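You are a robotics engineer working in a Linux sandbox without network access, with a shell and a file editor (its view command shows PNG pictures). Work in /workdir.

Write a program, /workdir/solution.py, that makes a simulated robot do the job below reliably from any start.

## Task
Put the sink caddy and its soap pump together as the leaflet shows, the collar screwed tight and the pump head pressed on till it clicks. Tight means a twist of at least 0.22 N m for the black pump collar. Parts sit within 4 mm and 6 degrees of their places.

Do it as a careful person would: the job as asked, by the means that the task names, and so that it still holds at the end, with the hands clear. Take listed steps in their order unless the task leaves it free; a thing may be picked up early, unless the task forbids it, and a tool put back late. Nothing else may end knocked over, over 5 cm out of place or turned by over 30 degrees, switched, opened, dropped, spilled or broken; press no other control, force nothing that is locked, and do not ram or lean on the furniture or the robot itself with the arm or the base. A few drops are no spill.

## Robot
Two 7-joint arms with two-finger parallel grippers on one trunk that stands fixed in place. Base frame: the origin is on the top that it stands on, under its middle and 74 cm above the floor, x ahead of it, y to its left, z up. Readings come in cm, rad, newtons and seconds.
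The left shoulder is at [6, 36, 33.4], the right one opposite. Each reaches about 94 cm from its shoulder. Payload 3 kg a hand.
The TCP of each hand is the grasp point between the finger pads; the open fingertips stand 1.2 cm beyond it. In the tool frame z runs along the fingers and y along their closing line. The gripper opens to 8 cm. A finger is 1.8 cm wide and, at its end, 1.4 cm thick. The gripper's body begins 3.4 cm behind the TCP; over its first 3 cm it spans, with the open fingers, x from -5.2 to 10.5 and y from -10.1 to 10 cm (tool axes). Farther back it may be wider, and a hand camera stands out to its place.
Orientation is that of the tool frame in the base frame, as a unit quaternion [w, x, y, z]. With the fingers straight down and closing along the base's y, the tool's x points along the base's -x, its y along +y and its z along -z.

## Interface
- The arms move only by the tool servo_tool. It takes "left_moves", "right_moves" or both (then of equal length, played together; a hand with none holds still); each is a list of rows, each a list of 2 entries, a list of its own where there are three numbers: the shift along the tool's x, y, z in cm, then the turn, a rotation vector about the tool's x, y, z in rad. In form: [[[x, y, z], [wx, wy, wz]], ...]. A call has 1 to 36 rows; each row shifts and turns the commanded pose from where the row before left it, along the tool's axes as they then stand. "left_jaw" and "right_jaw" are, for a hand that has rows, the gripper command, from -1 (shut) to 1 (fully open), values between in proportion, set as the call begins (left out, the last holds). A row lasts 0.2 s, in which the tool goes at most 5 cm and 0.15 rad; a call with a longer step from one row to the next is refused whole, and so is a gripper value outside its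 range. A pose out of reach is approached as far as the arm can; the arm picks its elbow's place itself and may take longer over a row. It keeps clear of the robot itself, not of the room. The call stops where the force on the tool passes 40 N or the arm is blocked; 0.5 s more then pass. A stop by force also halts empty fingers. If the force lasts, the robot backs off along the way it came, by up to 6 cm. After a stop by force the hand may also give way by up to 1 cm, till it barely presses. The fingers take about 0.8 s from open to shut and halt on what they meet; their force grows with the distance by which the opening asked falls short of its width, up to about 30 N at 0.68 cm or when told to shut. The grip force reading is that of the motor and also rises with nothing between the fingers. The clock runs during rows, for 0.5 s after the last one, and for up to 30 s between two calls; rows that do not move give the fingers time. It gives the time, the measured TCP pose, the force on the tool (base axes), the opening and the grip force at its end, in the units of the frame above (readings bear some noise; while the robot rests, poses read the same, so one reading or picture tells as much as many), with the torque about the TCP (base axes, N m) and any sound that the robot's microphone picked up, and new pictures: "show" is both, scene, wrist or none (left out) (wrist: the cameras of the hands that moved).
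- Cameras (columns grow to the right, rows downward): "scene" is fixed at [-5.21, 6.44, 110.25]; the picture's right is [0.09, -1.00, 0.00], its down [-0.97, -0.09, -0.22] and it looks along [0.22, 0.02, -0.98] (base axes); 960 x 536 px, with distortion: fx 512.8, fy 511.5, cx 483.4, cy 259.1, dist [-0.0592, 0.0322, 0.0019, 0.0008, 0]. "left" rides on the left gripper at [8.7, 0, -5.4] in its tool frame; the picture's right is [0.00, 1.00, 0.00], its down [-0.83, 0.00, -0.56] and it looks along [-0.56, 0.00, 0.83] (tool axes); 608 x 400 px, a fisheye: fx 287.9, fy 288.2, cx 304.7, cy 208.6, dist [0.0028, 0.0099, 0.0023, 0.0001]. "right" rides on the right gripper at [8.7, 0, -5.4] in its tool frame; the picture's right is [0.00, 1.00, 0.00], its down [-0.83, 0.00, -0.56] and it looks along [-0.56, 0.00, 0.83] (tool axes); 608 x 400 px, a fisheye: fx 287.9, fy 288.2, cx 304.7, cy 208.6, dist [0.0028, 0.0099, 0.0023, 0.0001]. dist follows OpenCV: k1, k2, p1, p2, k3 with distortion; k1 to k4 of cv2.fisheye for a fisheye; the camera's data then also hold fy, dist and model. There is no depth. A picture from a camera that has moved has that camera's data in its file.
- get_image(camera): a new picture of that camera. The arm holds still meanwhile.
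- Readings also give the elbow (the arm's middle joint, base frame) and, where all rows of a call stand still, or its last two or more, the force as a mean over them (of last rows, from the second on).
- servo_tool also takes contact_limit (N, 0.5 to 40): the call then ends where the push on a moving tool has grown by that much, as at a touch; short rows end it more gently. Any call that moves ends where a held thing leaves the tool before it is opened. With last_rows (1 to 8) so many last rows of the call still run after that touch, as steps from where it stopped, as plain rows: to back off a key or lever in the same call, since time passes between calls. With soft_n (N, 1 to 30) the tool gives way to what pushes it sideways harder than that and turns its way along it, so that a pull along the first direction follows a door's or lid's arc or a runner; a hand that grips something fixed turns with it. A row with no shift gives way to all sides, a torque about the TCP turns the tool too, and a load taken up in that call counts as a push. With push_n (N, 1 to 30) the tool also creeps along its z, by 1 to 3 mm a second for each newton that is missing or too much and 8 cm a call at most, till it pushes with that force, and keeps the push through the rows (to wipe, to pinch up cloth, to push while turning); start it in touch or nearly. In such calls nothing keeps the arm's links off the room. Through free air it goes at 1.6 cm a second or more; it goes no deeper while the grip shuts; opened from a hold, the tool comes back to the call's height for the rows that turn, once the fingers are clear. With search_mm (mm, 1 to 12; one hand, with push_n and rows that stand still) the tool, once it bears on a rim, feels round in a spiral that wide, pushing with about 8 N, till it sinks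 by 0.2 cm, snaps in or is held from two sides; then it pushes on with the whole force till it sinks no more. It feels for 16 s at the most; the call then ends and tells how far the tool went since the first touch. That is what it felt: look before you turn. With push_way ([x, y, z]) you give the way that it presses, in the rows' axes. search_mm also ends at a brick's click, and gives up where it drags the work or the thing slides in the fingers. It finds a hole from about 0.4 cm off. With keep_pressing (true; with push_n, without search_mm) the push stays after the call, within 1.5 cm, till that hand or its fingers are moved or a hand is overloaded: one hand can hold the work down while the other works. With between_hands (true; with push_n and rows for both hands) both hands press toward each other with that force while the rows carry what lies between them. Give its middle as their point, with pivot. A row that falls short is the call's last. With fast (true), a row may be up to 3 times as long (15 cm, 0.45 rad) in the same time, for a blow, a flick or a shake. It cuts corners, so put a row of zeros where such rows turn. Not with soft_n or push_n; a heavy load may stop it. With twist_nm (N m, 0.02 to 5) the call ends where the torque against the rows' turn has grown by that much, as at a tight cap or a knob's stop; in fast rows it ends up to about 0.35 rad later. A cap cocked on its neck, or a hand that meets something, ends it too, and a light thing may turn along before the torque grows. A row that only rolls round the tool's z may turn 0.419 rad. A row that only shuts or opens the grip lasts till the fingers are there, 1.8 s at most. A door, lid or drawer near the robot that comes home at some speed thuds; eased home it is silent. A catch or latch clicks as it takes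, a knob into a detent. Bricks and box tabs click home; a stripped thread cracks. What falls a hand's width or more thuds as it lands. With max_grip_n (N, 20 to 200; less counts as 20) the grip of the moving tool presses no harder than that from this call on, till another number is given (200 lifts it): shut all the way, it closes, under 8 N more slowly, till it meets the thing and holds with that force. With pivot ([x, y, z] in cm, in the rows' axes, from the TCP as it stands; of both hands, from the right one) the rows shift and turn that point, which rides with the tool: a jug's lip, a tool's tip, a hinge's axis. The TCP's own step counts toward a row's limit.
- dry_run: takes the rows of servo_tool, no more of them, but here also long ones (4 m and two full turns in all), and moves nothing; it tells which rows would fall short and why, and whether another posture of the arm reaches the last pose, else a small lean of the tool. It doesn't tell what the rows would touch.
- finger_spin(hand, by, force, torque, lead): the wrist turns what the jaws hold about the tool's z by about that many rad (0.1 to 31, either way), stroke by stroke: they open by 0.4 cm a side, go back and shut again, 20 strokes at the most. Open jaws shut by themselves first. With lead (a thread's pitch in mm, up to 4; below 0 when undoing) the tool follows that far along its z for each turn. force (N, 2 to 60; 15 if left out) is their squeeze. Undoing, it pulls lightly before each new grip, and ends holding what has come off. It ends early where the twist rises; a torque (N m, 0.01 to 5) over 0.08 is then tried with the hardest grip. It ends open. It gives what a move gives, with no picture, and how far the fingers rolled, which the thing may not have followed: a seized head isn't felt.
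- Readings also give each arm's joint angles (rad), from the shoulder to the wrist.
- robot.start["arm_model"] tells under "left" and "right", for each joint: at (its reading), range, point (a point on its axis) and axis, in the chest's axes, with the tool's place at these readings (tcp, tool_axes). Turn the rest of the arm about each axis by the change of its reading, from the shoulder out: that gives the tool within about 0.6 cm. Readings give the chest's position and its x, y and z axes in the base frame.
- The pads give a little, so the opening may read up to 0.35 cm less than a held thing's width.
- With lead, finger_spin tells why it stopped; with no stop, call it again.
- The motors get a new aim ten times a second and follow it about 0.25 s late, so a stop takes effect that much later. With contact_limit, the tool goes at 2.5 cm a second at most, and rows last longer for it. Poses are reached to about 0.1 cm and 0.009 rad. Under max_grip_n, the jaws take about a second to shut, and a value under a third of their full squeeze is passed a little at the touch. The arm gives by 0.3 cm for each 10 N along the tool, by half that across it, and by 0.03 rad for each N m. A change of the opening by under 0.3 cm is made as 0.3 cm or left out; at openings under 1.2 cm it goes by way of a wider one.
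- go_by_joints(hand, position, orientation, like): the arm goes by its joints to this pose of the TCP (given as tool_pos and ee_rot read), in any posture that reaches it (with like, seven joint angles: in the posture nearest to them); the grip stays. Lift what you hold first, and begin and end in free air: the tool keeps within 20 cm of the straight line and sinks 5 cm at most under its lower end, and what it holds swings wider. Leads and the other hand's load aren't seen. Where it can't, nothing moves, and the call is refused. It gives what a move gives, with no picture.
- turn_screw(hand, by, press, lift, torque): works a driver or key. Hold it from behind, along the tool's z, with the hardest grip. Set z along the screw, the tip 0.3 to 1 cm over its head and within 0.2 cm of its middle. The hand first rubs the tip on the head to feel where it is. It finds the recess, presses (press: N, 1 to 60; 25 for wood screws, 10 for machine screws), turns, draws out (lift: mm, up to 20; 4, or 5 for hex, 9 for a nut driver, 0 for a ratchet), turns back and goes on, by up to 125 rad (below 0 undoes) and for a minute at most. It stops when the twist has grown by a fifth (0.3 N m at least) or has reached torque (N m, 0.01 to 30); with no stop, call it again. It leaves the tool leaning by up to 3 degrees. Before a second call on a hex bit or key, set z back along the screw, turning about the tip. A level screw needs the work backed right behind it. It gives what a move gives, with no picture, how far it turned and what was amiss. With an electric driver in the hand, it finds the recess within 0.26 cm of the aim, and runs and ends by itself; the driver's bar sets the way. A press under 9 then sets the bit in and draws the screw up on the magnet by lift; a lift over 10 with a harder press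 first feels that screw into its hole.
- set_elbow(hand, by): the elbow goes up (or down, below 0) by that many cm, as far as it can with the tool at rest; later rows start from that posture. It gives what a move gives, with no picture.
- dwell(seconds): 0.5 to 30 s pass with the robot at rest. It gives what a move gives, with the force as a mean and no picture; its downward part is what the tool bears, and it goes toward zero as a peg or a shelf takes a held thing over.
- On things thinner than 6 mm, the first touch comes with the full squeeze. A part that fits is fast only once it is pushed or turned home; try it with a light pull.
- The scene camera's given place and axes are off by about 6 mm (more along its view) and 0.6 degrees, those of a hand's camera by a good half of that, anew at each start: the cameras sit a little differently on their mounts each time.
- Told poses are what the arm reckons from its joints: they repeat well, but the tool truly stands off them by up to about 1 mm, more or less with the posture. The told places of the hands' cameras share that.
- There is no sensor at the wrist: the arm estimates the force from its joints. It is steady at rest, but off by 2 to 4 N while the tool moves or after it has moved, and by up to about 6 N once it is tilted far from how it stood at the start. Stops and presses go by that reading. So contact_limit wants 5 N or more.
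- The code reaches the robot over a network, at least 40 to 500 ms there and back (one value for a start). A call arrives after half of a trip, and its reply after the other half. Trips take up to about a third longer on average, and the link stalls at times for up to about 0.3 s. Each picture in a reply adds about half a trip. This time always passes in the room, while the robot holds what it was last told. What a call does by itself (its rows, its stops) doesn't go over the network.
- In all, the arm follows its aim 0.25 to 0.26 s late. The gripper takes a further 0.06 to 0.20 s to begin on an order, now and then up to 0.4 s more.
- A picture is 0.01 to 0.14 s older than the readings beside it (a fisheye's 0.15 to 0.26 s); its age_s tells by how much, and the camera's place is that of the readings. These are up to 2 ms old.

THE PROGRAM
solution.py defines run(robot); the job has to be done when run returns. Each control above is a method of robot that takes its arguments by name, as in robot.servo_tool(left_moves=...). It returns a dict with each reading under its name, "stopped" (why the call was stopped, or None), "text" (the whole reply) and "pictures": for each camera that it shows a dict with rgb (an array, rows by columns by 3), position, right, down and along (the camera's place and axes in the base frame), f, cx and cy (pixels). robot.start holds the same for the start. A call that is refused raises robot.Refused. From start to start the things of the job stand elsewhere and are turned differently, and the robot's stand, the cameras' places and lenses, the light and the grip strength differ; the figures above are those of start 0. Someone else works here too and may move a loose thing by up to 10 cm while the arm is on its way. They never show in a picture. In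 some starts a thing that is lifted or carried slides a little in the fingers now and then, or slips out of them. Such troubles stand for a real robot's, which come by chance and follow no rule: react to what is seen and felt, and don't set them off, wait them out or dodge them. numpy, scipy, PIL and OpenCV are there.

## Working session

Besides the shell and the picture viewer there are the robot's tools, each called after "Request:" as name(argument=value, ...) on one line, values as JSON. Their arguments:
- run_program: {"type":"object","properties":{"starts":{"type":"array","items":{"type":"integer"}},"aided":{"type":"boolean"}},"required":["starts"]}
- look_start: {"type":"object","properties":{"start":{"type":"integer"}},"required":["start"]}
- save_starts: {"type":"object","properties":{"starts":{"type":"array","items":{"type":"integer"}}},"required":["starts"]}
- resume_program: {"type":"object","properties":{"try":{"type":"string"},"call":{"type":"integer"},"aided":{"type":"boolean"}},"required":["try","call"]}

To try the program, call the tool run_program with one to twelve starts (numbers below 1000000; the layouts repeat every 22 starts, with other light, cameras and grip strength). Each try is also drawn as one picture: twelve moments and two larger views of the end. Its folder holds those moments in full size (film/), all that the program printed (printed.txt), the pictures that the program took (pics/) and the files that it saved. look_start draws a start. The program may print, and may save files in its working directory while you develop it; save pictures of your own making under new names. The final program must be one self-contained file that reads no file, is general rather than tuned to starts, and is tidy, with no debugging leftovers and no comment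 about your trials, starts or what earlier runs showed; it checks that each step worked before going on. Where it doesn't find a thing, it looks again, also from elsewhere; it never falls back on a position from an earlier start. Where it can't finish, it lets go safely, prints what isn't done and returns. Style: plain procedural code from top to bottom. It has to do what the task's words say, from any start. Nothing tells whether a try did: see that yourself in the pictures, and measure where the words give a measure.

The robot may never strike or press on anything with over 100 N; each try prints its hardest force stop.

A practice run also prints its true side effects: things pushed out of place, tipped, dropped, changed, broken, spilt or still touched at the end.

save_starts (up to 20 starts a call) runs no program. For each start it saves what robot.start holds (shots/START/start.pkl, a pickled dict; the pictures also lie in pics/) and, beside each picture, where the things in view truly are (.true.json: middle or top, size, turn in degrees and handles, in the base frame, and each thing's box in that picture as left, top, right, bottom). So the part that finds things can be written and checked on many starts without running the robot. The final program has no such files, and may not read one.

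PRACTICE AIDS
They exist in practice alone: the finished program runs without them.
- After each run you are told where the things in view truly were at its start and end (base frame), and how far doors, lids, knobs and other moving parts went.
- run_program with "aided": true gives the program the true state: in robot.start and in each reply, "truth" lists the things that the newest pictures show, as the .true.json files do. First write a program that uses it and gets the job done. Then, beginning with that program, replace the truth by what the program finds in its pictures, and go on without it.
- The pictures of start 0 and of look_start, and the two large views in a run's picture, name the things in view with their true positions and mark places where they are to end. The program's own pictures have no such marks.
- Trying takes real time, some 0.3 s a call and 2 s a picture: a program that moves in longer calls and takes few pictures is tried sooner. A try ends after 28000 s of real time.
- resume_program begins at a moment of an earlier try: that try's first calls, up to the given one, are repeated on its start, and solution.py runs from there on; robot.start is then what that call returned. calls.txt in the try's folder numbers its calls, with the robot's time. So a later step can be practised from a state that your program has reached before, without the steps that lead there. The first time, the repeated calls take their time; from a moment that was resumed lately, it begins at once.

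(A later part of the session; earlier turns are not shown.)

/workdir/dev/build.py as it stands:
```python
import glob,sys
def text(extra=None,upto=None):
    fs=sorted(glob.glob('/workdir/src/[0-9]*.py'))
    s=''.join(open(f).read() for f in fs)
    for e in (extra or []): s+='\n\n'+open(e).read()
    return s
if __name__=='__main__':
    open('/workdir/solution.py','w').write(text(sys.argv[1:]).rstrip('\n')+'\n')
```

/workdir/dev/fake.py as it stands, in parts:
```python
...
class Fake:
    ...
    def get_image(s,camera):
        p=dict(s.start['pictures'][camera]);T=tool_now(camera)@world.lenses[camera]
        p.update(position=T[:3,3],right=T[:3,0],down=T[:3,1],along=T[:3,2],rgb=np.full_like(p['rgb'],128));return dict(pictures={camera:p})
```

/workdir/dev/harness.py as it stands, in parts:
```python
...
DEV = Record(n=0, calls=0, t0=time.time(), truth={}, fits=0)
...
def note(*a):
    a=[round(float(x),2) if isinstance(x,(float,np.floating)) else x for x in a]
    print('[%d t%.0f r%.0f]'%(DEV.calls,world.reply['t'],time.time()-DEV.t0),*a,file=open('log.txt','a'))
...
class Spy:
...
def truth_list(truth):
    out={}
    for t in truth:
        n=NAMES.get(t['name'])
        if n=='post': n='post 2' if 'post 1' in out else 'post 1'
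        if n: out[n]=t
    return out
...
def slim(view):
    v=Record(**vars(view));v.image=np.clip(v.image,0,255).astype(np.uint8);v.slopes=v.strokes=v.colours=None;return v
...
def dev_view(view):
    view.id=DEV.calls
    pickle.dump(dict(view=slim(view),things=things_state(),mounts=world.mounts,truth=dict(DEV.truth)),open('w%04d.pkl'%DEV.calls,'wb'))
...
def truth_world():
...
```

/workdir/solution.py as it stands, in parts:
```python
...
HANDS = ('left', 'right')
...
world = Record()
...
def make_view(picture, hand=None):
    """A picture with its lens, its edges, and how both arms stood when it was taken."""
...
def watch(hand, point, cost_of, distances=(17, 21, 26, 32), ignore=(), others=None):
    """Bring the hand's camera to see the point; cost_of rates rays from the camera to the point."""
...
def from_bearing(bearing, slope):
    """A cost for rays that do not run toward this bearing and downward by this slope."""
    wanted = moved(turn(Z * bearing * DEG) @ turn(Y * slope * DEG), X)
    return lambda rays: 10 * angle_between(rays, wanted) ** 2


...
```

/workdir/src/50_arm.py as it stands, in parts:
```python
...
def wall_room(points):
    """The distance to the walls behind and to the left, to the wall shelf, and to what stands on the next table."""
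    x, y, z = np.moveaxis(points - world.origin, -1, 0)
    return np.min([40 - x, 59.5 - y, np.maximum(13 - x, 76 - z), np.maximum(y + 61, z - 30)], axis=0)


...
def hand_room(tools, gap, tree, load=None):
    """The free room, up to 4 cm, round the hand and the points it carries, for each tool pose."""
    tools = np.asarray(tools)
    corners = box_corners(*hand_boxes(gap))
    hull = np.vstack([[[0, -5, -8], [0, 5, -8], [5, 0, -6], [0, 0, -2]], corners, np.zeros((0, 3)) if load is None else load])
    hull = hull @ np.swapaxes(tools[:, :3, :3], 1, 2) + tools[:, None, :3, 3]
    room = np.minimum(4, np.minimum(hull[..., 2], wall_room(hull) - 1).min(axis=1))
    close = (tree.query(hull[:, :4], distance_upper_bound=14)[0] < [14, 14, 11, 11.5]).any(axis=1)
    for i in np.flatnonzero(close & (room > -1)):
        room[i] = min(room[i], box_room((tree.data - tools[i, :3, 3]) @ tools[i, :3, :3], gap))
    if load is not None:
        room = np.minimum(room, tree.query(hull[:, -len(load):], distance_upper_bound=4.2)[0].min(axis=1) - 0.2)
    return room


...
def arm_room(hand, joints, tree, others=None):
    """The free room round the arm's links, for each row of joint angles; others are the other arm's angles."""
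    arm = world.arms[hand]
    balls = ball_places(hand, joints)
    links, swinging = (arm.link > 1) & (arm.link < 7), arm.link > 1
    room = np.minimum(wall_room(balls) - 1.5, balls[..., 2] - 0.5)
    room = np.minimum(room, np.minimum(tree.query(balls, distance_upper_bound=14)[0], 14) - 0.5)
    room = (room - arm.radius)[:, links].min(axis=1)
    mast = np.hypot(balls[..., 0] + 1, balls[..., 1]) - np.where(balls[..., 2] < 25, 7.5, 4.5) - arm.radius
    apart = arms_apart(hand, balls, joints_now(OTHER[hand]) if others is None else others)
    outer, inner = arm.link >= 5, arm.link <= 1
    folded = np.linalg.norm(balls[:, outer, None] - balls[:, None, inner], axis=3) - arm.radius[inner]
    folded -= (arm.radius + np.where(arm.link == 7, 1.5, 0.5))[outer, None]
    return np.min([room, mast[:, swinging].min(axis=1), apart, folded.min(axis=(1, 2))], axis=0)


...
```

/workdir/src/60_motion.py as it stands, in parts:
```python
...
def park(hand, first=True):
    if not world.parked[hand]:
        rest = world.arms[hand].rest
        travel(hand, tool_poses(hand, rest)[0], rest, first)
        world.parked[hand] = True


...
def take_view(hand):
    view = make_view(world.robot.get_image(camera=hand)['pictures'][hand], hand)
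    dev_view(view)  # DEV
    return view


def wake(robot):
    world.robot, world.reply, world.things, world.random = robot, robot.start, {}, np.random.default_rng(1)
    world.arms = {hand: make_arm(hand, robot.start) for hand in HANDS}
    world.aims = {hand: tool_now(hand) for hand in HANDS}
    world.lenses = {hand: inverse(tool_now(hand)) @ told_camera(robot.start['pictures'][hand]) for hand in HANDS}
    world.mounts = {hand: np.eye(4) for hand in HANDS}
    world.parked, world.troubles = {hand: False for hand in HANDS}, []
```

Request:
run_program(starts=[7,11,8], aided=true)

```text
start 7: the program ran to its end; ended at 272 s after 129 calls; force stops 0; side effects: caddy cup is still touched; picture: runs/013_start7/film.png
truly, at the start (base frame, cm): square soap bottle middle [40.9, 34.1, 6.6], turned 17.0 degrees; white pump barrel middle [45.3, 22.6, 6.7], turned -90.0 degrees; steel valve ball middle [50.2, 23.0, 1.5], turned 168.0 degrees; pump spring middle [40.1, 17.3, 1.1], turned 179.0 degrees; pump plunger middle [34.3, 39.9, 3.0], turned 79.0 degrees; square rail post middle [47.8, -21.9, 7.5], turned -2.0 degrees; square rail post middle [47.6, -28.3, 7.5], turned -2.0 degrees; steel cloth rail middle [36.3, -35.9, 2.7], turned -92.0 degrees; slatted drip grid middle [28.7, -23.1, 1.5], turned -178.0 degrees; scouring stone middle [17.0, -21.0, 1.3], turned -63.0 degrees; orange brush cup middle [38.0, -21.5, 2.9], turned 152.0 degrees; wooden palm brush middle [39.1, -29.1, 4.5], turned -92.0 degrees; black pump collar middle [20.1, 28.2, 1.4], turned 113.0 degrees; steel pump head middle [25.9, 43.5, 1.2], turned -2.0 degrees; caddy leaflet middle [63.5, 0.8, 13.3], turned -90.0 degrees; blue pump board middle [36.8, 29.8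, 2.5], turned -90.0 degrees
truly, at the end (base frame, cm): square soap bottle middle [32.6, 10.6, 6.4], turned 90.0 degrees; white pump barrel middle [45.3, 22.6, 6.7], turned -90.0 degrees; steel valve ball middle [50.2, 23.0, 1.5], turned 168.0 degrees; pump spring middle [40.1, 17.3, 1.1], turned 179.0 degrees; pump plunger middle [34.3, 39.9, 3.0], turned 79.0 degrees; square rail post middle [37.8, 5.3, 6.9], turned 90.0 degrees; square rail post middle [48.1, -17.6, 3.3], turned 9.0 degrees; steel cloth rail middle [36.1, -9.9, 4.4], turned 166.0 degrees; slatted drip grid middle [29.4, -22.1, 1.5], turned -167.0 degrees; scouring stone middle [17.0, -21.0, 1.3], turned -63.0 degrees; orange brush cup middle [36.9, -19.6, 2.9], turned 142.0 degrees; wooden palm brush middle [41.0, -26.3, 4.5], turned -81.0 degrees; black pump collar middle [20.1, 28.2, 1.4], turned 113.0 degrees; steel pump head middle [25.9, 43.5, 1.2], turned -2.0 degrees; blue caddy board middle [39.7, -24.9, 1.4], turned -80.0 degrees; green caddy base middle [34.0, 0.8, 1.2], turned -90.0 degrees
 last):
  File "solution.py", line 1309, in run
    try: steps(robot)
         ~~~~~^^^^^^^
  File "solution.py", line 1494, in steps
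    if step=='cup': put('cup',lambda:make_seat(T['base'].pose@shift(-1.804,-8.819,1.0),1.4,['base']),['base'],Rr,[0,0,0])
                    ~~~^^^^^^^^^^^^^^^^^^^^^^^^^^^^^^^^^^^^^^^^^^^^^^^^^^^^^^^^^^^^^^^^^^^^^^^^^^^^^^^^^^^^^^^^^^^^^^^^^^
  File "solution.py", line 1294, in put
    pick(thing,plan)
    ~~~~^^^^^^^^^^^^
  File "solution.py", line 1108, in pick
    raise Trouble(f'the {thing.name} was not gripped')
<run_path>.Trouble: the cup was not gripped

start 11: the program ran to its end; ended at 329 s after 129 calls; force stops 0; side effects: none; picture: runs/013_start11/film.png
truly, at the start (base frame, cm): square soap bottle middle [43.9, 47.6, 6.6], turned -9.0 degrees; white pump barrel middle [40.3, 37.6, 6.7], turned -90.0 degrees; steel valve ball middle [28.5, 36.3, 1.5], turned -61.0 degrees; pump spring middle [38.2, 49.4, 1.9], turned -51.0 degrees; pump plunger middle [44.4, 38.8, 3.0], turned -1.0 degrees; square rail post middle [42.1, -7.4, 7.5], turned 1.0 degrees; square rail post middle [42.2, -13.8, 7.5], turned 1.0 degrees; steel cloth rail middle [31.3, -21.9, 2.7], turned -89.0 degrees; slatted drip grid middle [7.5, -18.2, 0.7], turned 87.0 degrees; scouring stone middle [19.1, -8.9, 2.1], turned 135.0 degrees; orange brush cup middle [30.4, -6.0, 2.9], turned 129.0 degrees; wooden palm brush middle [32.0, -15.1, 4.5], turned 120.0 degrees; black pump collar middle [22.4, 59.4, 1.4], turned 66.0 degrees; steel pump head middle [19.3, 41.7, 2.0], turned 154.0 degrees; caddy leaflet middle [58.3, 20.8, 13.3], turned -89.0 degrees; blue pump board middle [31.8, 44.8, 2.5], turned -90.0 degrees
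truly, at the end (base frame, cm): square soap bottle middle [27.5, 26.1, 6.4], turned -89.0 degrees; white pump barrel middle [40.3, 37.6, 6.7], turned -90.0 degrees; pump spring middle [38.2, 49.4, 1.9], turned -51.0 degrees; pump plunger middle [44.4, 38.8, 3.0], turned -1.0 degrees; square rail post middle [32.8, 20.8, 6.9], turned 91.0 degrees; square rail post middle [33.0, 4.8, 6.9], turned 91.0 degrees; steel cloth rail middle [33.7, -7.6, 5.0], turned -6.0 degrees; slatted drip grid middle [7.5, -18.2, 0.7], turned 87.0 degrees; scouring stone middle [19.1, -9.0, 2.1], turned 135.0 degrees; orange brush cup middle [30.0, -6.3, 2.9], turned 129.0 degrees; wooden palm brush middle [32.0, -15.3, 4.5], turned 120.0 degrees; black pump collar middle [22.4, 59.4, 1.4], turned 66.0 degrees; steel pump head middle [19.3, 41.7, 2.0], turned 154.0 degrees; blue caddy board middle [32.7, -13.9, 1.4], turned -89.0 degrees; green caddy base middle [29.0, 16.3, 1.2], turned -89.0 degrees; blue pump board middle [31.8, 44.8, 2.5], turned -90.0 degrees
 last):
  File "solution.py", line 1309, in run
    try: steps(robot)
         ~~~~~^^^^^^^
  File "solution.py", line 1494, in steps
    if step=='cup': put('cup',lambda:make_seat(T['base'].pose@shift(-1.804,-8.819,1.0),1.4,['base']),['base'],Rr,[0,0,0])
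                    ~~~^^^^^^^^^^^^^^^^^^^^^^^^^^^^^^^^^^^^^^^^^^^^^^^^^^^^^^^^^^^^^^^^^^^^^^^^^^^^^^^^^^^^^^^^^^^^^^^^^^
  File "solution.py", line 1294, in put
    pick(thing,plan)
    ~~~~^^^^^^^^^^^^
  File "solution.py", line 1108, in pick
    raise Trouble(f'the {thing.name} was not gripped')
<run_path>.Trouble: the cup was not gripped

start 8: the program ran to its end; ended at 275 s after 129 calls; force stops 1, the hardest at 40 N; side effects: caddy rail is still touched; picture: runs/013_start8/film.png
truly, at the start (base frame, cm): square soap bottle middle [48.3, 47.9, 6.6], turned 5.0 degrees; white pump barrel middle [45.3, 32.6, 6.7], turned -90.0 degrees; steel valve ball middle [33.3, 26.4, 0.7], turned -139.0 degrees; pump spring middle [37.5, 38.2, 1.9], turned 145.0 degrees; pump plunger middle [50.3, 33.5, 3.0], turned 105.0 degrees; square rail post middle [46.3, -12.0, 7.5], turned 0.0 degrees; square rail post middle [46.3, -18.4, 7.5], turned 0.0 degrees; steel cloth rail middle [35.2, -26.3, 2.7], turned -90.0 degrees; slatted drip grid middle [23.9, -10.3, 1.5], turned 101.0 degrees; scouring stone middle [17.6, -25.4, 1.3], turned -171.0 degrees; orange brush cup middle [38.2, -9.5, 2.9], turned 138.0 degrees; wooden palm brush middle [37.8, -18.3, 4.5], turned 105.0 degrees; black pump collar middle [26.1, 36.0, 2.2], turned 91.0 degrees; steel pump head middle [15.9, 45.1, 1.2], turned -162.0 degrees; caddy leaflet middle [64.9, -0.1, 13.3], turned -90.0 degrees; blue pump board middle [36.8, 39.8, 2.5], turned -90.0 degrees
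truly, at the end (base frame, cm): square soap bottle middle [32.6, 20.7, 6.4], turned 0.0 degrees; white pump barrel middle [45.3, 32.6, 6.7], turned -90.0 degrees; pump spring middle [37.5, 38.2, 1.9], turned 145.0 degrees; pump plunger middle [50.3, 33.5, 3.0], turned 105.0 degrees; square rail post middle [37.8, 15.3, 6.9], turned 90.0 degrees; square rail post middle [37.7, -0.8, 6.9], turned 90.0 degrees; steel cloth rail middle [37.7, -0.7, 12.0], turned 5.0 degrees; slatted drip grid middle [23.9, -10.3, 1.5], turned 101.0 degrees; scouring stone middle [17.6, -25.4, 1.3], turned -171.0 degrees; orange brush cup middle [38.2, -9.5, 2.9], turned 138.0 degrees; wooden palm brush middle [37.8, -18.3, 4.5], turned 105.0 degrees; black pump collar middle [26.1, 36.0, 2.2], turned 91.0 degrees; steel pump head middle [15.9, 45.1, 1.2], turned -162.0 degrees; blue caddy board middle [36.8, -18.2, 1.4], turned -90.0 degrees; green caddy base middle [34.0, 10.8, 1.2], turned -90.0 degrees; caddy leaflet middle [64.9, -0.1, 13.3], turned -90.0 degrees
 last):
  File "solution.py", line 1309, in run
    try: steps(robot)
         ~~~~~^^^^^^^
  File "solution.py", line 1494, in steps
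    if step=='cup': put('cup',lambda:make_seat(T['base'].pose@shift(-1.804,-8.819,1.0),1.4,['base']),['base'],Rr,[0,0,0])
                    ~~~^^^^^^^^^^^^^^^^^^^^^^^^^^^^^^^^^^^^^^^^^^^^^^^^^^^^^^^^^^^^^^^^^^^^^^^^^^^^^^^^^^^^^^^^^^^^^^^^^^
  File "solution.py", line 1294, in put
    pick(thing,plan)
    ~~~~^^^^^^^^^^^^
  File "solution.py", line 1108, in pick
    raise Trouble(f'the {thing.name} was not gripped')
<run_path>.Trouble: the cup was not gripped
```

Request:
resume_program(try="012_start7", call=157, aided=true)

```text
start 7: the program ran to its end; ended at 513 s after 65 calls; force stops 0; side effects: none; picture: runs/014_start7/film.png
truly, at the start (base frame, cm): square soap bottle middle [40.9, 34.1, 6.6], turned 17.0 degrees; white pump barrel middle [45.3, 22.6, 6.7], turned -90.0 degrees; steel valve ball middle [50.2, 23.0, 1.5], turned 168.0 degrees; pump spring middle [40.1, 17.3, 1.1], turned 179.0 degrees; pump plunger middle [34.3, 39.9, 3.0], turned 79.0 degrees; square rail post middle [47.8, -21.9, 7.5], turned -2.0 degrees; square rail post middle [47.6, -28.3, 7.5], turned -2.0 degrees; steel cloth rail middle [36.3, -35.9, 2.7], turned -92.0 degrees; slatted drip grid middle [28.7, -23.1, 1.5], turned -178.0 degrees; scouring stone middle [17.0, -21.0, 1.3], turned -63.0 degrees; orange brush cup middle [38.0, -21.5, 2.9], turned 152.0 degrees; wooden palm brush middle [39.1, -29.1, 4.5], turned -92.0 degrees; black pump collar middle [20.1, 28.2, 1.4], turned 113.0 degrees; steel pump head middle [25.9, 43.5, 1.2], turned -2.0 degrees; caddy leaflet middle [63.5, 0.8, 13.3], turned -90.0 degrees; blue pump board middle [36.8, 29.8, 2.5], turned -90.0 degrees
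truly, at the end (base frame, cm): square soap bottle middle [32.6, 10.6, 6.4], turned 91.0 degrees; pump plunger middle [32.6, 10.6, 14.4], turned 147.0 degrees; square rail post middle [47.8, -21.9, 7.5], turned -2.0 degrees; square rail post middle [47.6, -28.3, 7.5], turned -2.0 degrees; steel cloth rail middle [36.3, -35.9, 2.7], turned -92.0 degrees; slatted drip grid middle [28.7, -23.1, 1.5], turned -178.0 degrees; scouring stone middle [17.0, -21.0, 1.3], turned -63.0 degrees; orange brush cup middle [38.0, -21.5, 2.9], turned 152.0 degrees; wooden palm brush middle [39.1, -29.1, 4.5], turned -92.0 degrees; black pump collar middle [32.6, 10.6, 12.4], turned 111.0 degrees; steel pump head middle [30.7, 10.7, 16.5], turned -93.0 degrees; green caddy base middle [34.0, 0.8, 1.2], turned -90.0 degrees; caddy leaflet middle [63.5, 0.8, 13.3], turned -90.0 degrees; blue pump board middle [36.8, 29.8, 2.5], turned -90.0 degrees; blue caddy board middle [38.1, -27.8, 1.4], turned -92.0 degrees
Traceback (most recent call last):
  File "solution.py", line 1309, in run
    try: steps(robot)
         ~~~~~^^^^^^^
  File "solution.py", line 1489, in steps
    if step=='head': do_head()
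                     ~~~~~~~^^
  File "solution.py", line 1397, in do_head
    raise Trouble('enough')
<run_path>.Trouble: enough
```

```bash
cd /workdir; cut -c1-330 runs/014_start7/log.txt | sed 's/left joints allow.*\]//' | grep -v "press head" | head -60
```

```text
[157 t416 r334] resumed head 416.0 416.0
[157 t416 r334] === MARK head
[158 t416 r349] plan 11.98 left 4.55 [-0.11 -0.06  1.78] [ 0.22  0.13 -0.97]
[163 t439 r376] refit head [26.01 43.55  1.2 ] s0.83 lean[-0.01 -0.  ] TRUE head=[25.9, 43.5, 1.2] y-2.0 t0
[165 t441 r380] refit head [26.02 43.54  1.24] s0.84 lean[-0.03  0.  ] TRUE head=[25.9, 43.5, 1.2] y-2.0 t0
[167 t445 r386] gripped head None 2.48 2.6 [0.8 0.  0.7]
[168 t446 r391] lifted 2.48 [ 1.8  1.3 -1. ]
[169 t451 r404] REFUSED go_by_joints it found no way there; nothing moved left [ 0.95  0.05 -0.87  2.76 -2.14 -0.43  0.54] [ 0.83 -0.18 -0.57  2.87 -1.11  0.34 -0.55]
[170 t453 r408] REFUSED go_by_joints it found no way there; nothing moved left [ 0.95 -0.01 -0.82  2.79 -1.89 -0.21  0.28] [ 0.83 -0.18 -0.57  2.87 -1.11  0.34 -0.55]
[175 t460 r429] watch right 5.37 [40.95 -3.4  23.72] [ 0.69 -0.02 -0.17  2.42  0.98  1.02 -2.23]
[178 t466 r450] both head [30.9  10.57 18.41] s0.69 lean[-3.48 -1.86] collar [32.61 10.59 12.42] s0.74 lean[0.02 0.  ] TRUE head=[30.9, 10.7, 18.4] y-92.0 t3 collar=[32.6, 10.6, 12.4] y112.0 t0
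[178 t466 r450] stem top [32.61 10.59 16.5 ] plunger=[32.5, 10.6, 14.4] y150.0 t2 collar=[32.6, 10.6, 12.4] y112.0 t0
[180 t470 r459] slid head None short 0.14 [0.9 2.4 3.6] [ 0.02 -0.03  0.14]
[180 t470 r459] [ 0.02 -0.03 -0.21] plunger=[32.6, 10.6, 14.3] y148.0 t1 head=[30.8, 10.7, 17.4] y-91.0 t1
[181 t472 r463] press None [-0.    0.02 -0.46] [1.1 1.1 2.9] 
[182 t472 r465] plunger=[32.6, 10.6, 14.3] y148.0 t1 head=[30.8, 10.7, 17.2] y-91.0 t1
[183 t474 r469] press None [ 0.05 -0.04 -0.55] [1.5 1.1 5.6] 
[184 t474 r471] plunger=[32.7, 10.6, 14.3] y148.0 t0 head=[30.8, 10.7, 17.1] y-91.0 t1
[185 t475 r475] press None [ 0.04 -0.06 -0.64] [0.4 0.3 9.4] 
[186 t475 r477] plunger=[32.6, 10.6, 14.3] y148.0 t0 head=[30.8, 10.6, 17.0] y-91.0 t1
[187 t477 r482] press None [ 0.08 -0.09 -0.7 ] [-0.7  0.4 12.2] 
[188 t477 r484] plunger=[32.7, 10.6, 14.3] y148.0 t1 head=[30.9, 10.6, 16.9] y-91.0 t1
[189 t477 r488] SOUND servo_tool snap
[189 t479 r488] press None [ 0.05 -0.05 -1.1 ] [-0.4  1.2  8.4]  | heard: snap
[190 t479 r490] plunger=[32.6, 10.6, 14.3] y148.0 t1 head=[30.8, 10.7, 16.5] y-91.0 t1
[191 t480 r495] press None [ 0.02 -0.09 -1.15] [-0.7  1.6 10.2] 
[192 t480 r497] plunger=[32.6, 10.5, 14.3] y148.0 t1 head=[30.8, 10.6, 16.5] y-91.0 t1
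[193 t482 r501] press None [ 0.03 -0.14 -1.19] [ 0.2  2.4 14. ] 
[194 t482 r503] plunger=[32.6, 10.5, 14.3] y148.0 t1 head=[30.8, 10.6, 16.4] y-91.0 t1
[195 t484 r508] press None [ 0.08 -0.16 -1.2 ] [-1.   2.3 19.4] 
[196 t484 r510] plunger=[32.7, 10.5, 14.2] y148.0 t2 head=[30.9, 10.5, 16.4] y-91.0 t1
[197 t486 r515] press None [ 0.08 -0.21 -1.23] [ 0.4  2.7 25.7] 
[198 t486 r517] plunger=[32.7, 10.5, 14.2] y148.0 t2 head=[30.9, 10.5, 16.4] y-91.0 t1
[199 t487 r522] press None [ 0.08 -0.22 -1.26] [ 0.4  4.2 30.2] 
[200 t487 r524] plunger=[32.7, 10.5, 14.2] y148.0 t3 head=[30.9, 10.5, 16.4] y-91.0 t1
[201 t489 r529] press None [ 0.03 -0.25 -1.56] [-0.2  4.5 28. ] 
[202 t489 r531] plunger=[32.7, 10.5, 14.2] y147.0 t2 head=[30.8, 10.5, 16.4] y-93.0 t0
[203 t491 r535] press None [ 0.05 -0.29 -1.63] [-1.7  4.  31.4] 
[204 t491 r537] plunger=[32.7, 10.5, 14.2] y147.0 t3 head=[30.8, 10.5, 16.3] y-92.0 t1
[208 t496 r549] after head [30.82 10.31 16.03] s0.19 lean[-0.22  0.13] TRUE head=[30.6, 10.7, 16.4] y-93.0 t4
[208 t496 r549] plunger=[32.6, 10.6, 14.4] y147.0 t3 spring=[32.6, 10.6, 11.1] y172.0 t2 head=[30.6, 10.7, 16.4] y-93.0 t4 collar=[32.6, 10.6, 12.4] y111.0 t0
[211 t502 r557] touch [ 0.09 -0.1   2.48]
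[212 t505 r564] push 15 [ 0.08 -0.09  2.35] [ 1.9  0.5 14.5] 
[213 t505 r566] plunger=[32.5, 10.6, 14.2] y147.0 t3 head=[30.6, 10.7, 16.4] y-93.0 t1
[214 t508 r573] push 22 [ 0.15 -0.18  2.31] [-0.1  1.1 22.2] 
[215 t508 r575] plunger=[32.6, 10.5, 14.2] y147.0 t2 head=[30.7, 10.6, 16.4] y-93.0 t0
[216 t511 r583] push 30 [ 0.2  -0.19  2.27] [-0.9  0.1 29.8] 
[217 t511 r584] plunger=[32.6, 10.5, 14.2] y147.0 t1 head=[30.8, 10.6, 16.3] y-93.0 t1
[220 t513 r592] after head [30.82 10.31 16.03] s0.15 lean[-0.22  0.13] TRUE head=[30.7, 10.7, 16.5] y-93.0 t2
[220 t513 r592] plunger=[32.6, 10.6, 14.4] y147.0 t2 spring=[32.6, 10.6, 11.1] y172.0 t2 head=[30.7, 10.7, 16.5] y-93.0 t2 collar=[32.6, 10.6, 12.4] y111.0 t0
[220 t513 r592] Traceback (most recent call last):
  File "solution.py", line 1309, in run
    try: steps(robot)
         ~~~~~^^^^^^^
  File "solution.py", line 1489, in steps
    if step=='head': do_head()
                     ~~~~~~~^^
  File "solution.py", line 1397, in do_head
    raise Trouble('enough')
<run_path>.Trouble: enough
```

```bash
cd /workdir && for s in 7 11 8; do echo == $s; grep -A70 "MARK post 1" runs/013_start$s/log.txt | grep -v -E "^  |Traceback|lifted|early|refit|STOP servo_tool stopped in row 2" | sed -E 's/: the force on the tool changed by as much.*tool got//; s/(left|right) joints allow[^]]*\]//; s/; the commanded pose is now the measured one//g' | cut -c1-250; done
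```

```text
== 7
[38 t84 r142] === MARK post 1
[38 t84 r142] plan post 1 0.47 right 0.78 [-0.  0. 12.] [ 0.  0. -1.] [ 0.33 -0.1  -0.    2.57 -0.    0.67 -1.21] [ 0.7   0.17  0.21  2.32 -0.06  0.66 -2.18]
[46 t98 r158] gripped post 1 None 1.36 1.4 [ 0.  -0.1  1.3]
[51 t107 r181] watch left 6.3 [37.82 23.77 15.58] [ 0.25 -0.25  0.    2.9   1.02  0.61 -2.21]
[54 t113 r195] both post 1 [37.86  5.34 10.01] s0.65 lean[-0.45 -0.11] base [33.88  0.75  1.11] s0.68 lean[-0.04  0.06] TRUE post 1=[37.9, 5.4, 10.1] y90.0 t0 base=[34.0, 0.8, 1.2] y-90.0 t0
[56 t120 r206] slid post 1 None short 0.07 [ 0.5 -1.6  3.4] [0.01 0.02 0.07]
[60 t123 r212] after post 1 [37.81  5.29  6.86] s0.56 lean[ 0.01 -0.11] TRUE post 1=[37.8, 5.3, 6.9] y90.0 t0
[60 t123 r212] === MARK post 2
[60 t123 r213] plan post 2 0.52 right 0.71 [-0.  0. 12.] [ 0.  0. -1.] [ 0.18 -0.15 -0.    2.63 -0.    0.66 -1.35] [ 0.67 -0.13 -0.    2.7  -0.    0.57 -2.47]
[67 t132 r224] gripped post 2 None 1.36 1.4 [0.3 0.6 2.1]
[68 t132 r226] STOP servo_tool stopped in row 5 (right hand): the held thing left the tool
[71 t138 r234] watch left 6.03 [43.18  7.04 11.61] [0.26 0.4  0.19 2.17 0.61 1.15 0.55]
[76 t149 r250] both post 2 [ 38.   -10.8   10.11] s0.08 lean[-3.34  0.36] base [33.94  0.88  1.08] s0.77 lean[-0.04  0.08] TRUE post 2=[47.7, -28.3, 7.5] y-1.0 t0 base=[34.0, 0.8, 1.2] y-90.0 t0
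[78 t155 r255] slid post 2 None short -0.08 [-0.1 -0.5 -0.3] [ 0.05  0.02 -0.08]
[82 t159 r261] after post 2 [ 37.86 -10.61   6.7 ] s0.10 lean[0.1  0.02] TRUE post 2=[47.7, -28.3, 7.5] y-1.0 t0
[82 t159 r261] === MARK rail
[82 t159 r274] plan 12.71 right 3.79 [ 0.82  0.   12.08] [-0.97  0.    0.26]
[88 t181 r292] gripped rail None 0.88 1.0 [-0.7 -1.   3.1]
[90 t183 r295] held rail [ 36.36 -36.06   8.22] s0.78 lean[-57.26   2.09] TRUE rail=[36.3, -35.8, 7.7] y-92.0 t90
[93 t188 r306] watch left 5.52 [40.55 -1.23 17.78] [ 0.77  0.11 -0.08  2.44  1.35  0.73 -2.28]
[98 t198 r328] both rail [ 38.03 -22.65  12.42] s0.65 lean[ -0.87 -57.22] post 2 [ 37.88 -10.62   6.71] s0.14 lean[ 0.09 -0.07] TRUE rail=[37.9, -22.7, 11.7] y0.0 t91 post 2=[48.5, -22.2, 7.9] y10.0 t13
[100 t204 r338] slid rail None short 0.04 [-1.8 -0.6  2. ] [-0.01 -0.03 -0.1 ]
[101 t208 r344] None [-1.2  1.5  0.4]
[102 t208 r346] SOUND servo_tool thud
[103 t212 r348] === MARK rail2
[105 t212 r352] rest rail [ 37.89 -10.55  11.68] s0.17 lean[  1.73 -56.97] TRUE rail=[36.4, -9.9, 4.4] y171.0 t81
[105 t212 r359] plan 6.81 right 2.04 [ 0.5  0.  19.7] [-1.  0. -0.]
[109 t227 r371] gripped 0.0 [-0.5 -0.7  2.3] rail=[36.4, -9.9, 4.4] y171.0 t81
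[111 t230 r374] None [-0.6 -0.6  1.8] rail=[36.4, -9.9, 4.4] y171.0 t81
[111 t230 r375] watch left 4.21 [33.18  3.33 16.62] [ 0.88 -0.06  0.    2.64 -0.    0.56  1.14]
[116 t240 r388] both rail [37.89 -6.56 11.94] s0.33 lean[  0.47 -57.29] post 1 [37.87  5.34  6.82] s0.83 lean[0.   0.04] TRUE rail=[36.4, -9.9, 4.4] y171.0 t81 post 1=[37.8, 5.3, 6.9] y90.0 t0
[118 t247 r392] slid rail None short -0.08 [-2.3 -0.9  2.7] [ 0.    0.08 -0.04]
[122 t250 r397] after rail [37.88 -2.87 11.87] s0.18 lean[  0.08 -57.29] TRUE rail=[36.4, -9.9, 4.4] y171.0 t81
[122 t250 r397] post 1=[37.8, 5.3, 6.9] y90.0 t0 post 2=[48.1, -17.6, 3.3] y9.0 t90 rail=[36.4, -9.9, 4.4] y171.0 t81
[122 t250 r397] === MARK cup
[122 t250 r409] plan cup 11.52 right 4.43 [-0.13  0.    3.88] [ 0.26  0.   -0.97] [ 0.38 -0.02 -0.05  2.76  0.43  0.58 -2.44] [ 0.92  0.3   0.17  2.45  2.28 -0.32 -1.51]
[129 t272 r428] gripped cup stopped in row 5 (right hand) 0.0 5.6 [ 0.2 -0.5  4.1]
<run_path>.Trouble: the cup was not gripped

== 11
[38 t91 r146] === MARK post 1
[38 t91 r147] plan post 1 0.77 right 1.33 [-0.  0. 12.] [ 0.  0. -1.] [ 0.67 -0.05 -0.    2.51  0.    0.68 -0.92] [ 0.9   0.43  0.24  1.93 -0.14  0.8   1.22]
[46 t107 r163] gripped post 1 None 1.39 1.4 [0.8 0.3 0.8]
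[51 t117 r187] watch left 6.56 [33.07 37.96 19.56] [-1.22 -0.5   0.77  2.87  0.97  1.42 -2.73]
[54 t124 r205] both post 1 [32.81 20.31 10.02] s0.79 lean[-0.02  0.15] base [28.86 15.82  1.09] s0.68 lean[-0.01 -0.02] TRUE post 1=[32.8, 20.3, 10.1] y90.0 t0 base=[29.0, 15.8, 1.2] y-90.0 t0
[56 t132 r214] slid post 1 None short 0.07 [ 0.2 -0.1  2.9] [0.02 0.04 0.07]
[60 t136 r222] after post 1 [32.8  20.34  6.83] s0.61 lean[0.09 0.15] TRUE post 1=[32.8, 20.3, 6.9] y90.0 t0
[60 t136 r222] === MARK post 2
[60 t136 r222] plan post 2 0.31 right 0.65 [-0.  0. 12.] [ 0.  0. -1.] [ 0.55 -0.15 -0.    2.63  0.    0.66 -1.04] [ 0.98  0.07 -0.    2.45  0.    0.62 -2.15]
[67 t150 r240] gripped post 2 None 1.39 1.4 [ 0.4 -1.9  1.4]
[70 t156 r257] watch left 6.09 [37.75 22.22 11.35] [ 0.31  0.2  -0.12  2.49  0.55  1.17  0.3 ]
[75 t167 r279] both post 2 [32.79  4.33  9.98] s0.80 lean[ 0.42 -0.09] base [28.92 15.86  1.11] s0.68 lean[-0.    0.01] TRUE post 2=[32.8, 4.3, 10.0] y90.0 t0 base=[29.0, 15.8, 1.2] y-90.0 t0
[77 t175 r289] slid post 2 None short 0.14 [ 1.2 -2.   5.8] [0.03 0.06 0.14]
[81 t179 r297] after post 2 [32.85  4.39  6.93] s0.78 lean[-0.16  0.03] TRUE post 2=[32.8, 4.3, 6.9] y90.0 t0
[81 t179 r297] === MARK rail
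[81 t179 r308] plan 10.71 right 5.15 [ 0.82  0.   12.08] [-0.97  0.    0.26]
[87 t202 r330] gripped rail None 0.88 1.0 [2.6 2.3 1.7]
[89 t204 r335] held rail [ 31.37 -22.39   8.34] s0.78 lean[-57.25   0.54] TRUE rail=[31.3, -22.0, 7.7] y-89.0 t90
[93 t214 r353] watch left 5.96 [37.   18.24 18.71] [ 0.53 -0.23 -0.3   2.8   1.01  0.89 -2.39]
[96 t223 r369] both rail [33.04 -7.61 12.77] s0.64 lean[ -0.63 -57.27] post 2 [32.92  4.37  6.83] s0.71 lean[-0.26  0.18] TRUE rail=[32.8, -7.7, 12.1] y0.0 t90 post 2=[32.8, 4.3, 6.9] y90.0 t0
[98 t230 r376] slid rail stopped in row 12 (right hand) short 1.64 [ 0.9 -4.7 -0.7] [-0.02 -1.64 -0.07]
[99 t246 r398] searched stopped in row 2 (right hand): it sank and bears again, or is held from two sides short 0.88 [ 1.  -4.9 -1.6] [-0.46 -0.89 -0.08]  | the right tool went since the first touch: [-0.47, 0.66, -0.06] | stopped in row 2 (right han
[100 t248 r401] stopped in row 4 (right hand) [ 1.4 -2.2 -2.1]
[101 t248 r404] SOUND servo_tool thud
[102 t252 r406] === MARK rail2
[104 t252 r410] rest rail [32.64 -3.99 11.58] s0.11 lean[  1.52 -57.27] TRUE rail=[33.1, -6.8, 6.1] y-2.0 t70
[104 t252 r420] plan 10.23 right 2.08 [ 0.48  0.   19.57] [-0.97  0.    0.26]
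[108 t272 r433] gripped 0.0 [ 1.  -1.7  0.3] rail=[33.1, -6.8, 6.1] y-2.0 t70
[110 t282 r442] None [ 1.2 -0.7 -2.3] rail=[33.1, -6.8, 6.1] y-2.0 t70
[110 t282 r448] watch left 6.68 [24.23 21.94 21.3 ] [ 1.88 -0.73 -0.77  2.93 -0.93  1.63 -3.46]
[115 t296 r464] both rail [32.73  8.43 11.81] s0.50 lean[  0.73 -57.29] post 1 [32.82 20.51  6.82] s0.82 lean[-0.09  0.06] TRUE rail=[33.1, -6.8, 6.1] y-2.0 t70 post 1=[32.8, 20.8, 6.9] y91.0 t0
[117 t304 r469] slid rail None short 0.02 [ 1.2 -0.6 -1.4] [-0.07 -0.02  0.04]
[121 t308 r475] after rail [32.76 12.05 12.01] s0.13 lean[  0.43 -57.29] TRUE rail=[33.1, -6.8, 6.1] y-2.0 t70
[121 t308 r475] post 1=[32.8, 20.8, 6.9] y91.0 t0 post 2=[33.0, 4.8, 6.9] y91.0 t0 rail=[33.1, -6.8, 6.1] y-2.0 t70
[121 t308 r475] === MARK cup
[121 t308 r480] plan cup 4.79 right 2.51 [-0.13  0.    3.88] [ 0.26  0.   -0.97] [ 0.56  0.02  0.25  2.71  0.54  0.51 -2.2 ] [ 1.31  0.26 -0.22  2.53 -0.64  0.23  1.46]
[129 t329 r498] gripped cup stopped in row 4 (right hand) 0.0 5.6 [ 1.1 -0.4  0.2]
<run_path>.Trouble: the cup was not gripped

== 8
[36 t76 r114] === MARK post 1
[36 t76 r115] plan post 1 0.54 right 0.73 [-0.  0. 12.] [ 0.  0. -1.] [ 0.54 -0.03  0.    2.48  0.    0.69 -1.03] [ 0.89  0.37  0.12  2.01 -0.06  0.77 -2.08]
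[43 t90 r132] gripped post 1 None 1.37 1.4 [ 1.  -1.2  1.8]
[48 t100 r154] watch left 5.62 [42.6  33.75 16.15] [ 0.02 -0.1  -0.13  2.68  0.64  0.87 -2.44]
[51 t106 r171] both post 1 [37.88 15.31 10.1 ] s0.80 lean[-0.44  0.05] base [33.84 10.79  1.15] s0.71 lean[ 0.04 -0.04] TRUE post 1=[37.9, 15.3, 10.1] y90.0 t0 base=[34.0, 10.8, 1.2] y-90.0 t0
[53 t114 r181] slid post 1 stopped in row 16 (right hand) short 0.1 [ 0.6 -0.8  1.9] [0.06 0.01 0.1 ]
[57 t118 r188] after post 1 [37.83 15.3   6.93] s0.59 lean[ 0.02 -0.06] TRUE post 1=[37.8, 15.3, 6.9] y90.0 t0
[57 t118 r188] === MARK post 2
[57 t118 r189] plan post 2 0.55 right 0.49 [-0.  0. 12.] [ 0.  0. -1.] [ 0.41 -0.11  0.    2.58  0.    0.67 -1.16] [ 0.84  0.05  0.    2.48  0.    0.62 -2.3 ]
[64 t130 r203] gripped post 2 None 1.37 1.4 [ 0.2 -0.9  1.6]
[68 t136 r218] watch left 5.56 [42.49 17.71 16.09] [ 0.27 -0.06  0.06  2.66  0.88  0.71 -2.23]
[72 t143 r234] both post 2 [37.86 -0.75 10.01] s0.69 lean[-0.2   0.15] base [33.86 10.89  1.11] s0.74 lean[ 0.03 -0.01] TRUE post 2=[37.9, -0.8, 10.0] y90.0 t0 base=[34.0, 10.8, 1.2] y-90.0 t0
[74 t150 r247] slid post 2 None short 0.07 [ 0.8 -1.8  4.9] [0.05 0.04 0.07]
[78 t154 r255] after post 2 [37.83 -0.62  6.85] s0.65 lean[-0.2   0.15] TRUE post 2=[37.8, -0.7, 6.9] y90.0 t0
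[78 t154 r255] === MARK rail
[78 t154 r268] plan 12.11 right 4.72 [ 0.48  0.   12.43] [-0.97  0.   -0.26]
[86 t181 r289] gripped rail None 0.86 1.0 [-1.4 -0.7  1.8]
[88 t183 r293] held rail [ 35.31 -26.23   7.9 ] s0.59 lean[-57.29  -0.18] TRUE rail=[35.3, -26.3, 7.6] y-90.0 t90
[89 t187 r298] REFUSED go_by_joints it found no way there; nothing moved right [ 1.13  0.13 -0.39  2.51  2.01 -0.38 -1.45] [ 1.01 -0.18 -0.55  2.59  1.36  0.37 -1.41]
[93 t194 r308] watch left 4.6 [40.45  9.39 14.68] [ 0.4   0.02  0.18  2.62  1.03  0.58 -2.17]
[97 t199 r319] both rail [ 37.83 -12.56  11.91] s0.37 lean[ -0.39 -57.29] post 2 [37.96 -0.64  6.9 ] s0.78 lean[-0.03  0.03] TRUE rail=[37.8, -12.5, 11.8] y0.0 t91 post 2=[37.8, -0.7, 6.9] y90.0 t0
[99 t206 r329] slid rail None short 0.04 [ 1.3 -2.5  2. ] [ 0.03 -0.04 -0.03]
[100 t210 r336] None [-0.7 -2.7  3.1]
[102 t214 r340] === MARK rail2
[104 t214 r345] rest rail [37.87 -0.66 12.08] s0.36 lean[  2.54 -57.2 ] TRUE rail=[37.8, -1.2, 12.0] y6.0 t98
[104 t214 r350] plan 5.38 right 1.89 [ 0.5  0.  19.7] [-1.  0. -0.]
[108 t230 r365] gripped 0.0 [ 1.4 -2.   1.1] rail=[37.8, -1.2, 12.0] y6.0 t98
[110 t233 r368] stopped in row 3 (right hand) [ 1.7 -2.8  4.3] rail=[37.5, -1.4, 12.0] y5.0 t99
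[110 t233 r370] watch left 4.14 [33.05 13.08 17.47] [ 0.7  -0.29  0.    2.86  0.    0.57  0.96]
[114 t242 r386] both rail [37.96 -0.04 12.23] s0.28 lean[  0.13 -57.29] post 1 [37.87 15.31  6.89] s0.86 lean[0.08 0.  ] TRUE rail=[37.5, -1.4, 12.0] y5.0 t99 post 1=[37.8, 15.3, 6.9] y90.0 t0
[115 t242 r389] STOP servo_tool stopped in row 7 (right hand): the force on the tool passed its limit at 40 N (the readings are from after the stop); the commanded pose is now the me
[116 t248 r391] slid rail stopped in row 5 (right hand) short 4.74 [-0.3 -3.3  7.2] [ 0.23 -4.74  0.35]
[117 t256 r402] searched stopped in row 2 (right hand): it sank and bears again, or is held from two sides short -1.11 [ 0.3 -6.3  2.6] [0.22 1.11 1.04]  | the right tool went since the first touch: [0.01, 5.76, 0.68] | stops so far: 1, the hardest a
[121 t260 r411] after rail [38.04  8.14 12.98] s0.20 lean[  0.8  -57.29] TRUE rail=[37.8, -1.0, 12.0] y1.0 t98
[121 t260 r411] post 1=[37.8, 15.3, 6.9] y90.0 t0 post 2=[37.8, -0.9, 6.9] y90.0 t2 rail=[37.8, -1.0, 12.0] y1.0 t98
[121 t260 r411] === MARK cup
[121 t260 r413] plan cup 2.76 right 2.01 [-0.13  0.    3.88] [ 0.26  0.   -0.97] [ 0.71  0.07 -0.09  2.65  0.6   0.49 -2.07] [ 1.49  0.25 -0.49  2.55 -0.44  0.32  1.7 ]
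[128 t274 r429] gripped cup stopped in row 3 (right hand) 0.0 5.6 [-0.8 -7.4  7.6]
<run_path>.Trouble: the cup was not gripped
```

```bash
cd /workdir
python - <<'E'
p='src/50_arm.py';s=open(p).read()
s=s.replace('''    """The distance to the walls behind and to the left, to the wall shelf, and to what stands on the next table."""''','''    """The distance to the walls behind and to the left, to the wall shelf, and to what stands on the next table."""''')
s=s.replace("np.minimum(hull[..., 2], wall_room(hull) - 1)","np.minimum(hull[..., 2] - world.floor, wall_room(hull) - 1)")
s=s.replace("balls[..., 2] - 0.5)","balls[..., 2] - 0.5 - world.floor)")
open(p,'w').write(s)
p='src/60_motion.py';s=open(p).read()
s=s.replace("    world.parked, world.troubles = {hand: False for hand in HANDS}, []\n","    world.parked, world.troubles = {hand: False for hand in HANDS}, []\n    world.origin, world.floor = np.array([28.0, -5.0, 0.0]), 26.0\n")
open(p,'w').write(s)
E
cat > dev/exp5.py <<'E'
def run(robot):
    robot=Spy(robot)
    try: steps(robot)
    except Exception: note(traceback.format_exc());print(traceback.format_exc()[-300:])
def steps(robot):
    pickle.dump({k:v for k,v in robot.start.items()},open('start.pkl','wb'))
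    wake(robot);DEV.truth=truth_list(robot.start['truth'])
    world.samples={h:slim(make_view(robot.start['pictures'][h],h)) for h in HANDS}
    park('right');park('left')
    dev_view(make_view(world.robot.get_image(camera='scene')['pictures']['scene']))
    truth_world();T=world.things;world.things={n:T[n] for n in ('base','leaflet')};world.floor=15.0
    B=world.origin
    for hand,side in zip(HANDS,(1,-1)):
        for spot,bearing,slope,far in (((-14,31),180,78,32),((9,31),0,65,34),((-2,35),90,55,38),((-8,16),-120,65,32)):
            try:
                watch(hand,B+[spot[0],side*spot[1],1],from_bearing(side*bearing,slope),(far,))
                take_view(hand)
            except Trouble as t: note(t)
        park(hand)
    world.things=T;world.floor=0.0
    truth_world()
    for hand,side in zip(HANDS,(1,-1)):
        for bearing,slope in ((-side*90,55),(0,75),(side*70,60)):
            watch(hand,B+Z*2,from_bearing(bearing,slope),(22,26),['base']);take_view(hand)
        park(hand)
    pickle.dump(DEV.truth,open('truth.pkl','wb'))
E
python dev/build.py dev/harness.py dev/exp5.py; cat > /tmp/t11.py <<'E'
import os,sys;os.makedirs('/tmp/fk2',exist_ok=True);os.chdir('/tmp/fk2');os.system('rm -f /tmp/fk2/*')
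exec(open('/workdir/solution.py').read());exec(open('/workdir/dev/fake.py').read())
s=int(sys.argv[1]);st=pickle.load(open(f'/workdir/shots/{s}/start.pkl','rb'));st['truth']=json.load(open(f'/workdir/shots/{s}/pics/000_scene.true.json'))['things']
f=Fake(st);g=f.get_image;f.get_image=lambda camera: dict(pictures=st['pictures']) if camera=='scene' else g(camera)
run(f);import resource;print(resource.getrusage(0).ru_maxrss/1e3)
E
for s in 6 11; do time python /tmp/t11.py $s; cut -c1-200 /tmp/fk2/log.txt; done; python - <<'E'
import pickle
for s in range(0,22,3):
    st=pickle.load(open(f'/workdir/shots/{s}/start.pkl','rb'));print(s,st['left_tool_pos'],st['right_tool_pos'],st['left_ee_rot'],st['chest position'])
E
```

```text
142.252
[3 t4 r2] watch left 5.15 [32.12 23.58 23.17] [ 0.11 -0.33  0.29  2.65  0.15  1.34  0.03]
[9 t7 r3] watch right 5.17 [ 32.59 -35.13  23.21] [ 0.03 -0.39 -0.    2.71  0.01  1.34  0.02]
[15 t10 r5] watch left 3.38 [33.99 -0.52 14.94] [ 0.92  0.07 -0.    2.53 -0.    0.54 -0.65]
[17 t12 r6] watch left 3.4 [33.8  -4.21 15.45] [ 0.94  0.19 -0.03  2.31  0.29  0.83  0.7 ]
[19 t15 r7] watch left 3.81 [ 37.61 -14.63  12.68] [ 0.96  0.47 -0.    1.96  0.34  0.83  0.98]
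[22 t20 r9] watch right 3.59 [33.97 -7.84 15.  ] [ 0.79 -0.09 -0.    2.74 -0.    0.49 -0.78]
[24 t22 r10] watch right 3.43 [33.84 -4.17 15.5 ] [ 0.83  0.03 -0.03  2.52  0.26  0.79  0.59]
[26 t25 r11] watch right 3.82 [37.62  6.24 12.69] [0.88 0.32 0.   2.21 0.35 0.76 0.87]
142.58
[3 t4 r3] watch left 5.32 [23.05 49.03 22.62] [-0.57 -0.35  0.07  2.74 -0.15  1.52 -0.18]
[5 t6 r3] watch left 5.39 [33.77 46.87 25.79] [-0.34 -0.54  0.02  2.76 -0.08  1.17 -0.29]
[10 t9 r5] watch right 5.21 [ 27.02 -11.98  23.54] [ 0.77 -0.27 -0.05  2.6   0.22  1.29  0.35]
[16 t13 r6] watch left 4.06 [35.17 25.6  12.13] [ 0.33  0.02 -0.01  2.65  0.04  1.    0.03]
[18 t15 r8] watch left 3.82 [32.13 15.03 15.07] [ 0.63 -0.01 -0.03  2.58  0.19  1.08  0.2 ]
[20 t17 r9] watch left 3.83 [29.5   4.34 12.14] [0.75 0.18 0.08 2.43 0.31 1.01 0.34]
[23 t20 r11] watch right 3.41 [29.01 11.89 15.2 ] [ 1.12  0.23 -0.    2.29  0.    0.62 -0.45]
[25 t23 r12] watch right 3.5 [28.64 15.79 15.77] [ 1.13  0.35 -0.03  2.06  0.32  0.88  0.88]
[27 t26 r13] watch right 4.05 [28.81 16.1  15.77] [ 1.5   0.3  -0.36  2.23  0.62  0.56  1.69]
0 [47.33, 48.07, 35.21] [66.94, -2.75, 28.13] [0.0, 0.0, 1.0, 0.0] [0.02, 0.0, 33.41]
3 [32.24, 41.65, 34.57] [56.22, 3.11, 34.02] [0.0, -0.001, 1.0, 0.0] [0.01, 0.01, 33.38]
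6 [59.88, 17.59, 25.91] [53.18, -30.18, 27.05] [0.001, 0.001, 1.0, 0.0] [-0.02, -0.0, 33.4]
9 [52.31, 33.74, 32.19] [55.58, -6.94, 26.54] [0.0, 0.0, 1.0, 0.0] [0.0, -0.0, 33.39]
12 [59.36, 34.51, 34.74] [63.7, -27.0, 29.16] [0.001, 0.0, 1.0, 0.0] [-0.01, 0.01, 33.4]
15 [33.66, 49.75, 28.44] [55.65, 6.09, 34.82] [0.0, -0.001, 1.0, -0.001] [0.01, 0.0, 33.41]
18 [55.07, 38.47, 26.0] [63.47, -14.96, 33.89] [0.0, 0.0, 1.0, 0.0] [-0.01, 0.01, 33.38]
21 [48.56, 46.4, 32.52] [63.84, 1.73, 29.3] [0.0, 0.0, 1.0, 0.0] [0.0, 0.0, 33.41]
real	0m12.561s
user	0m12.046s
sys	0m0.582s

real	0m13.808s
user	0m13.522s
sys	0m0.489s
```

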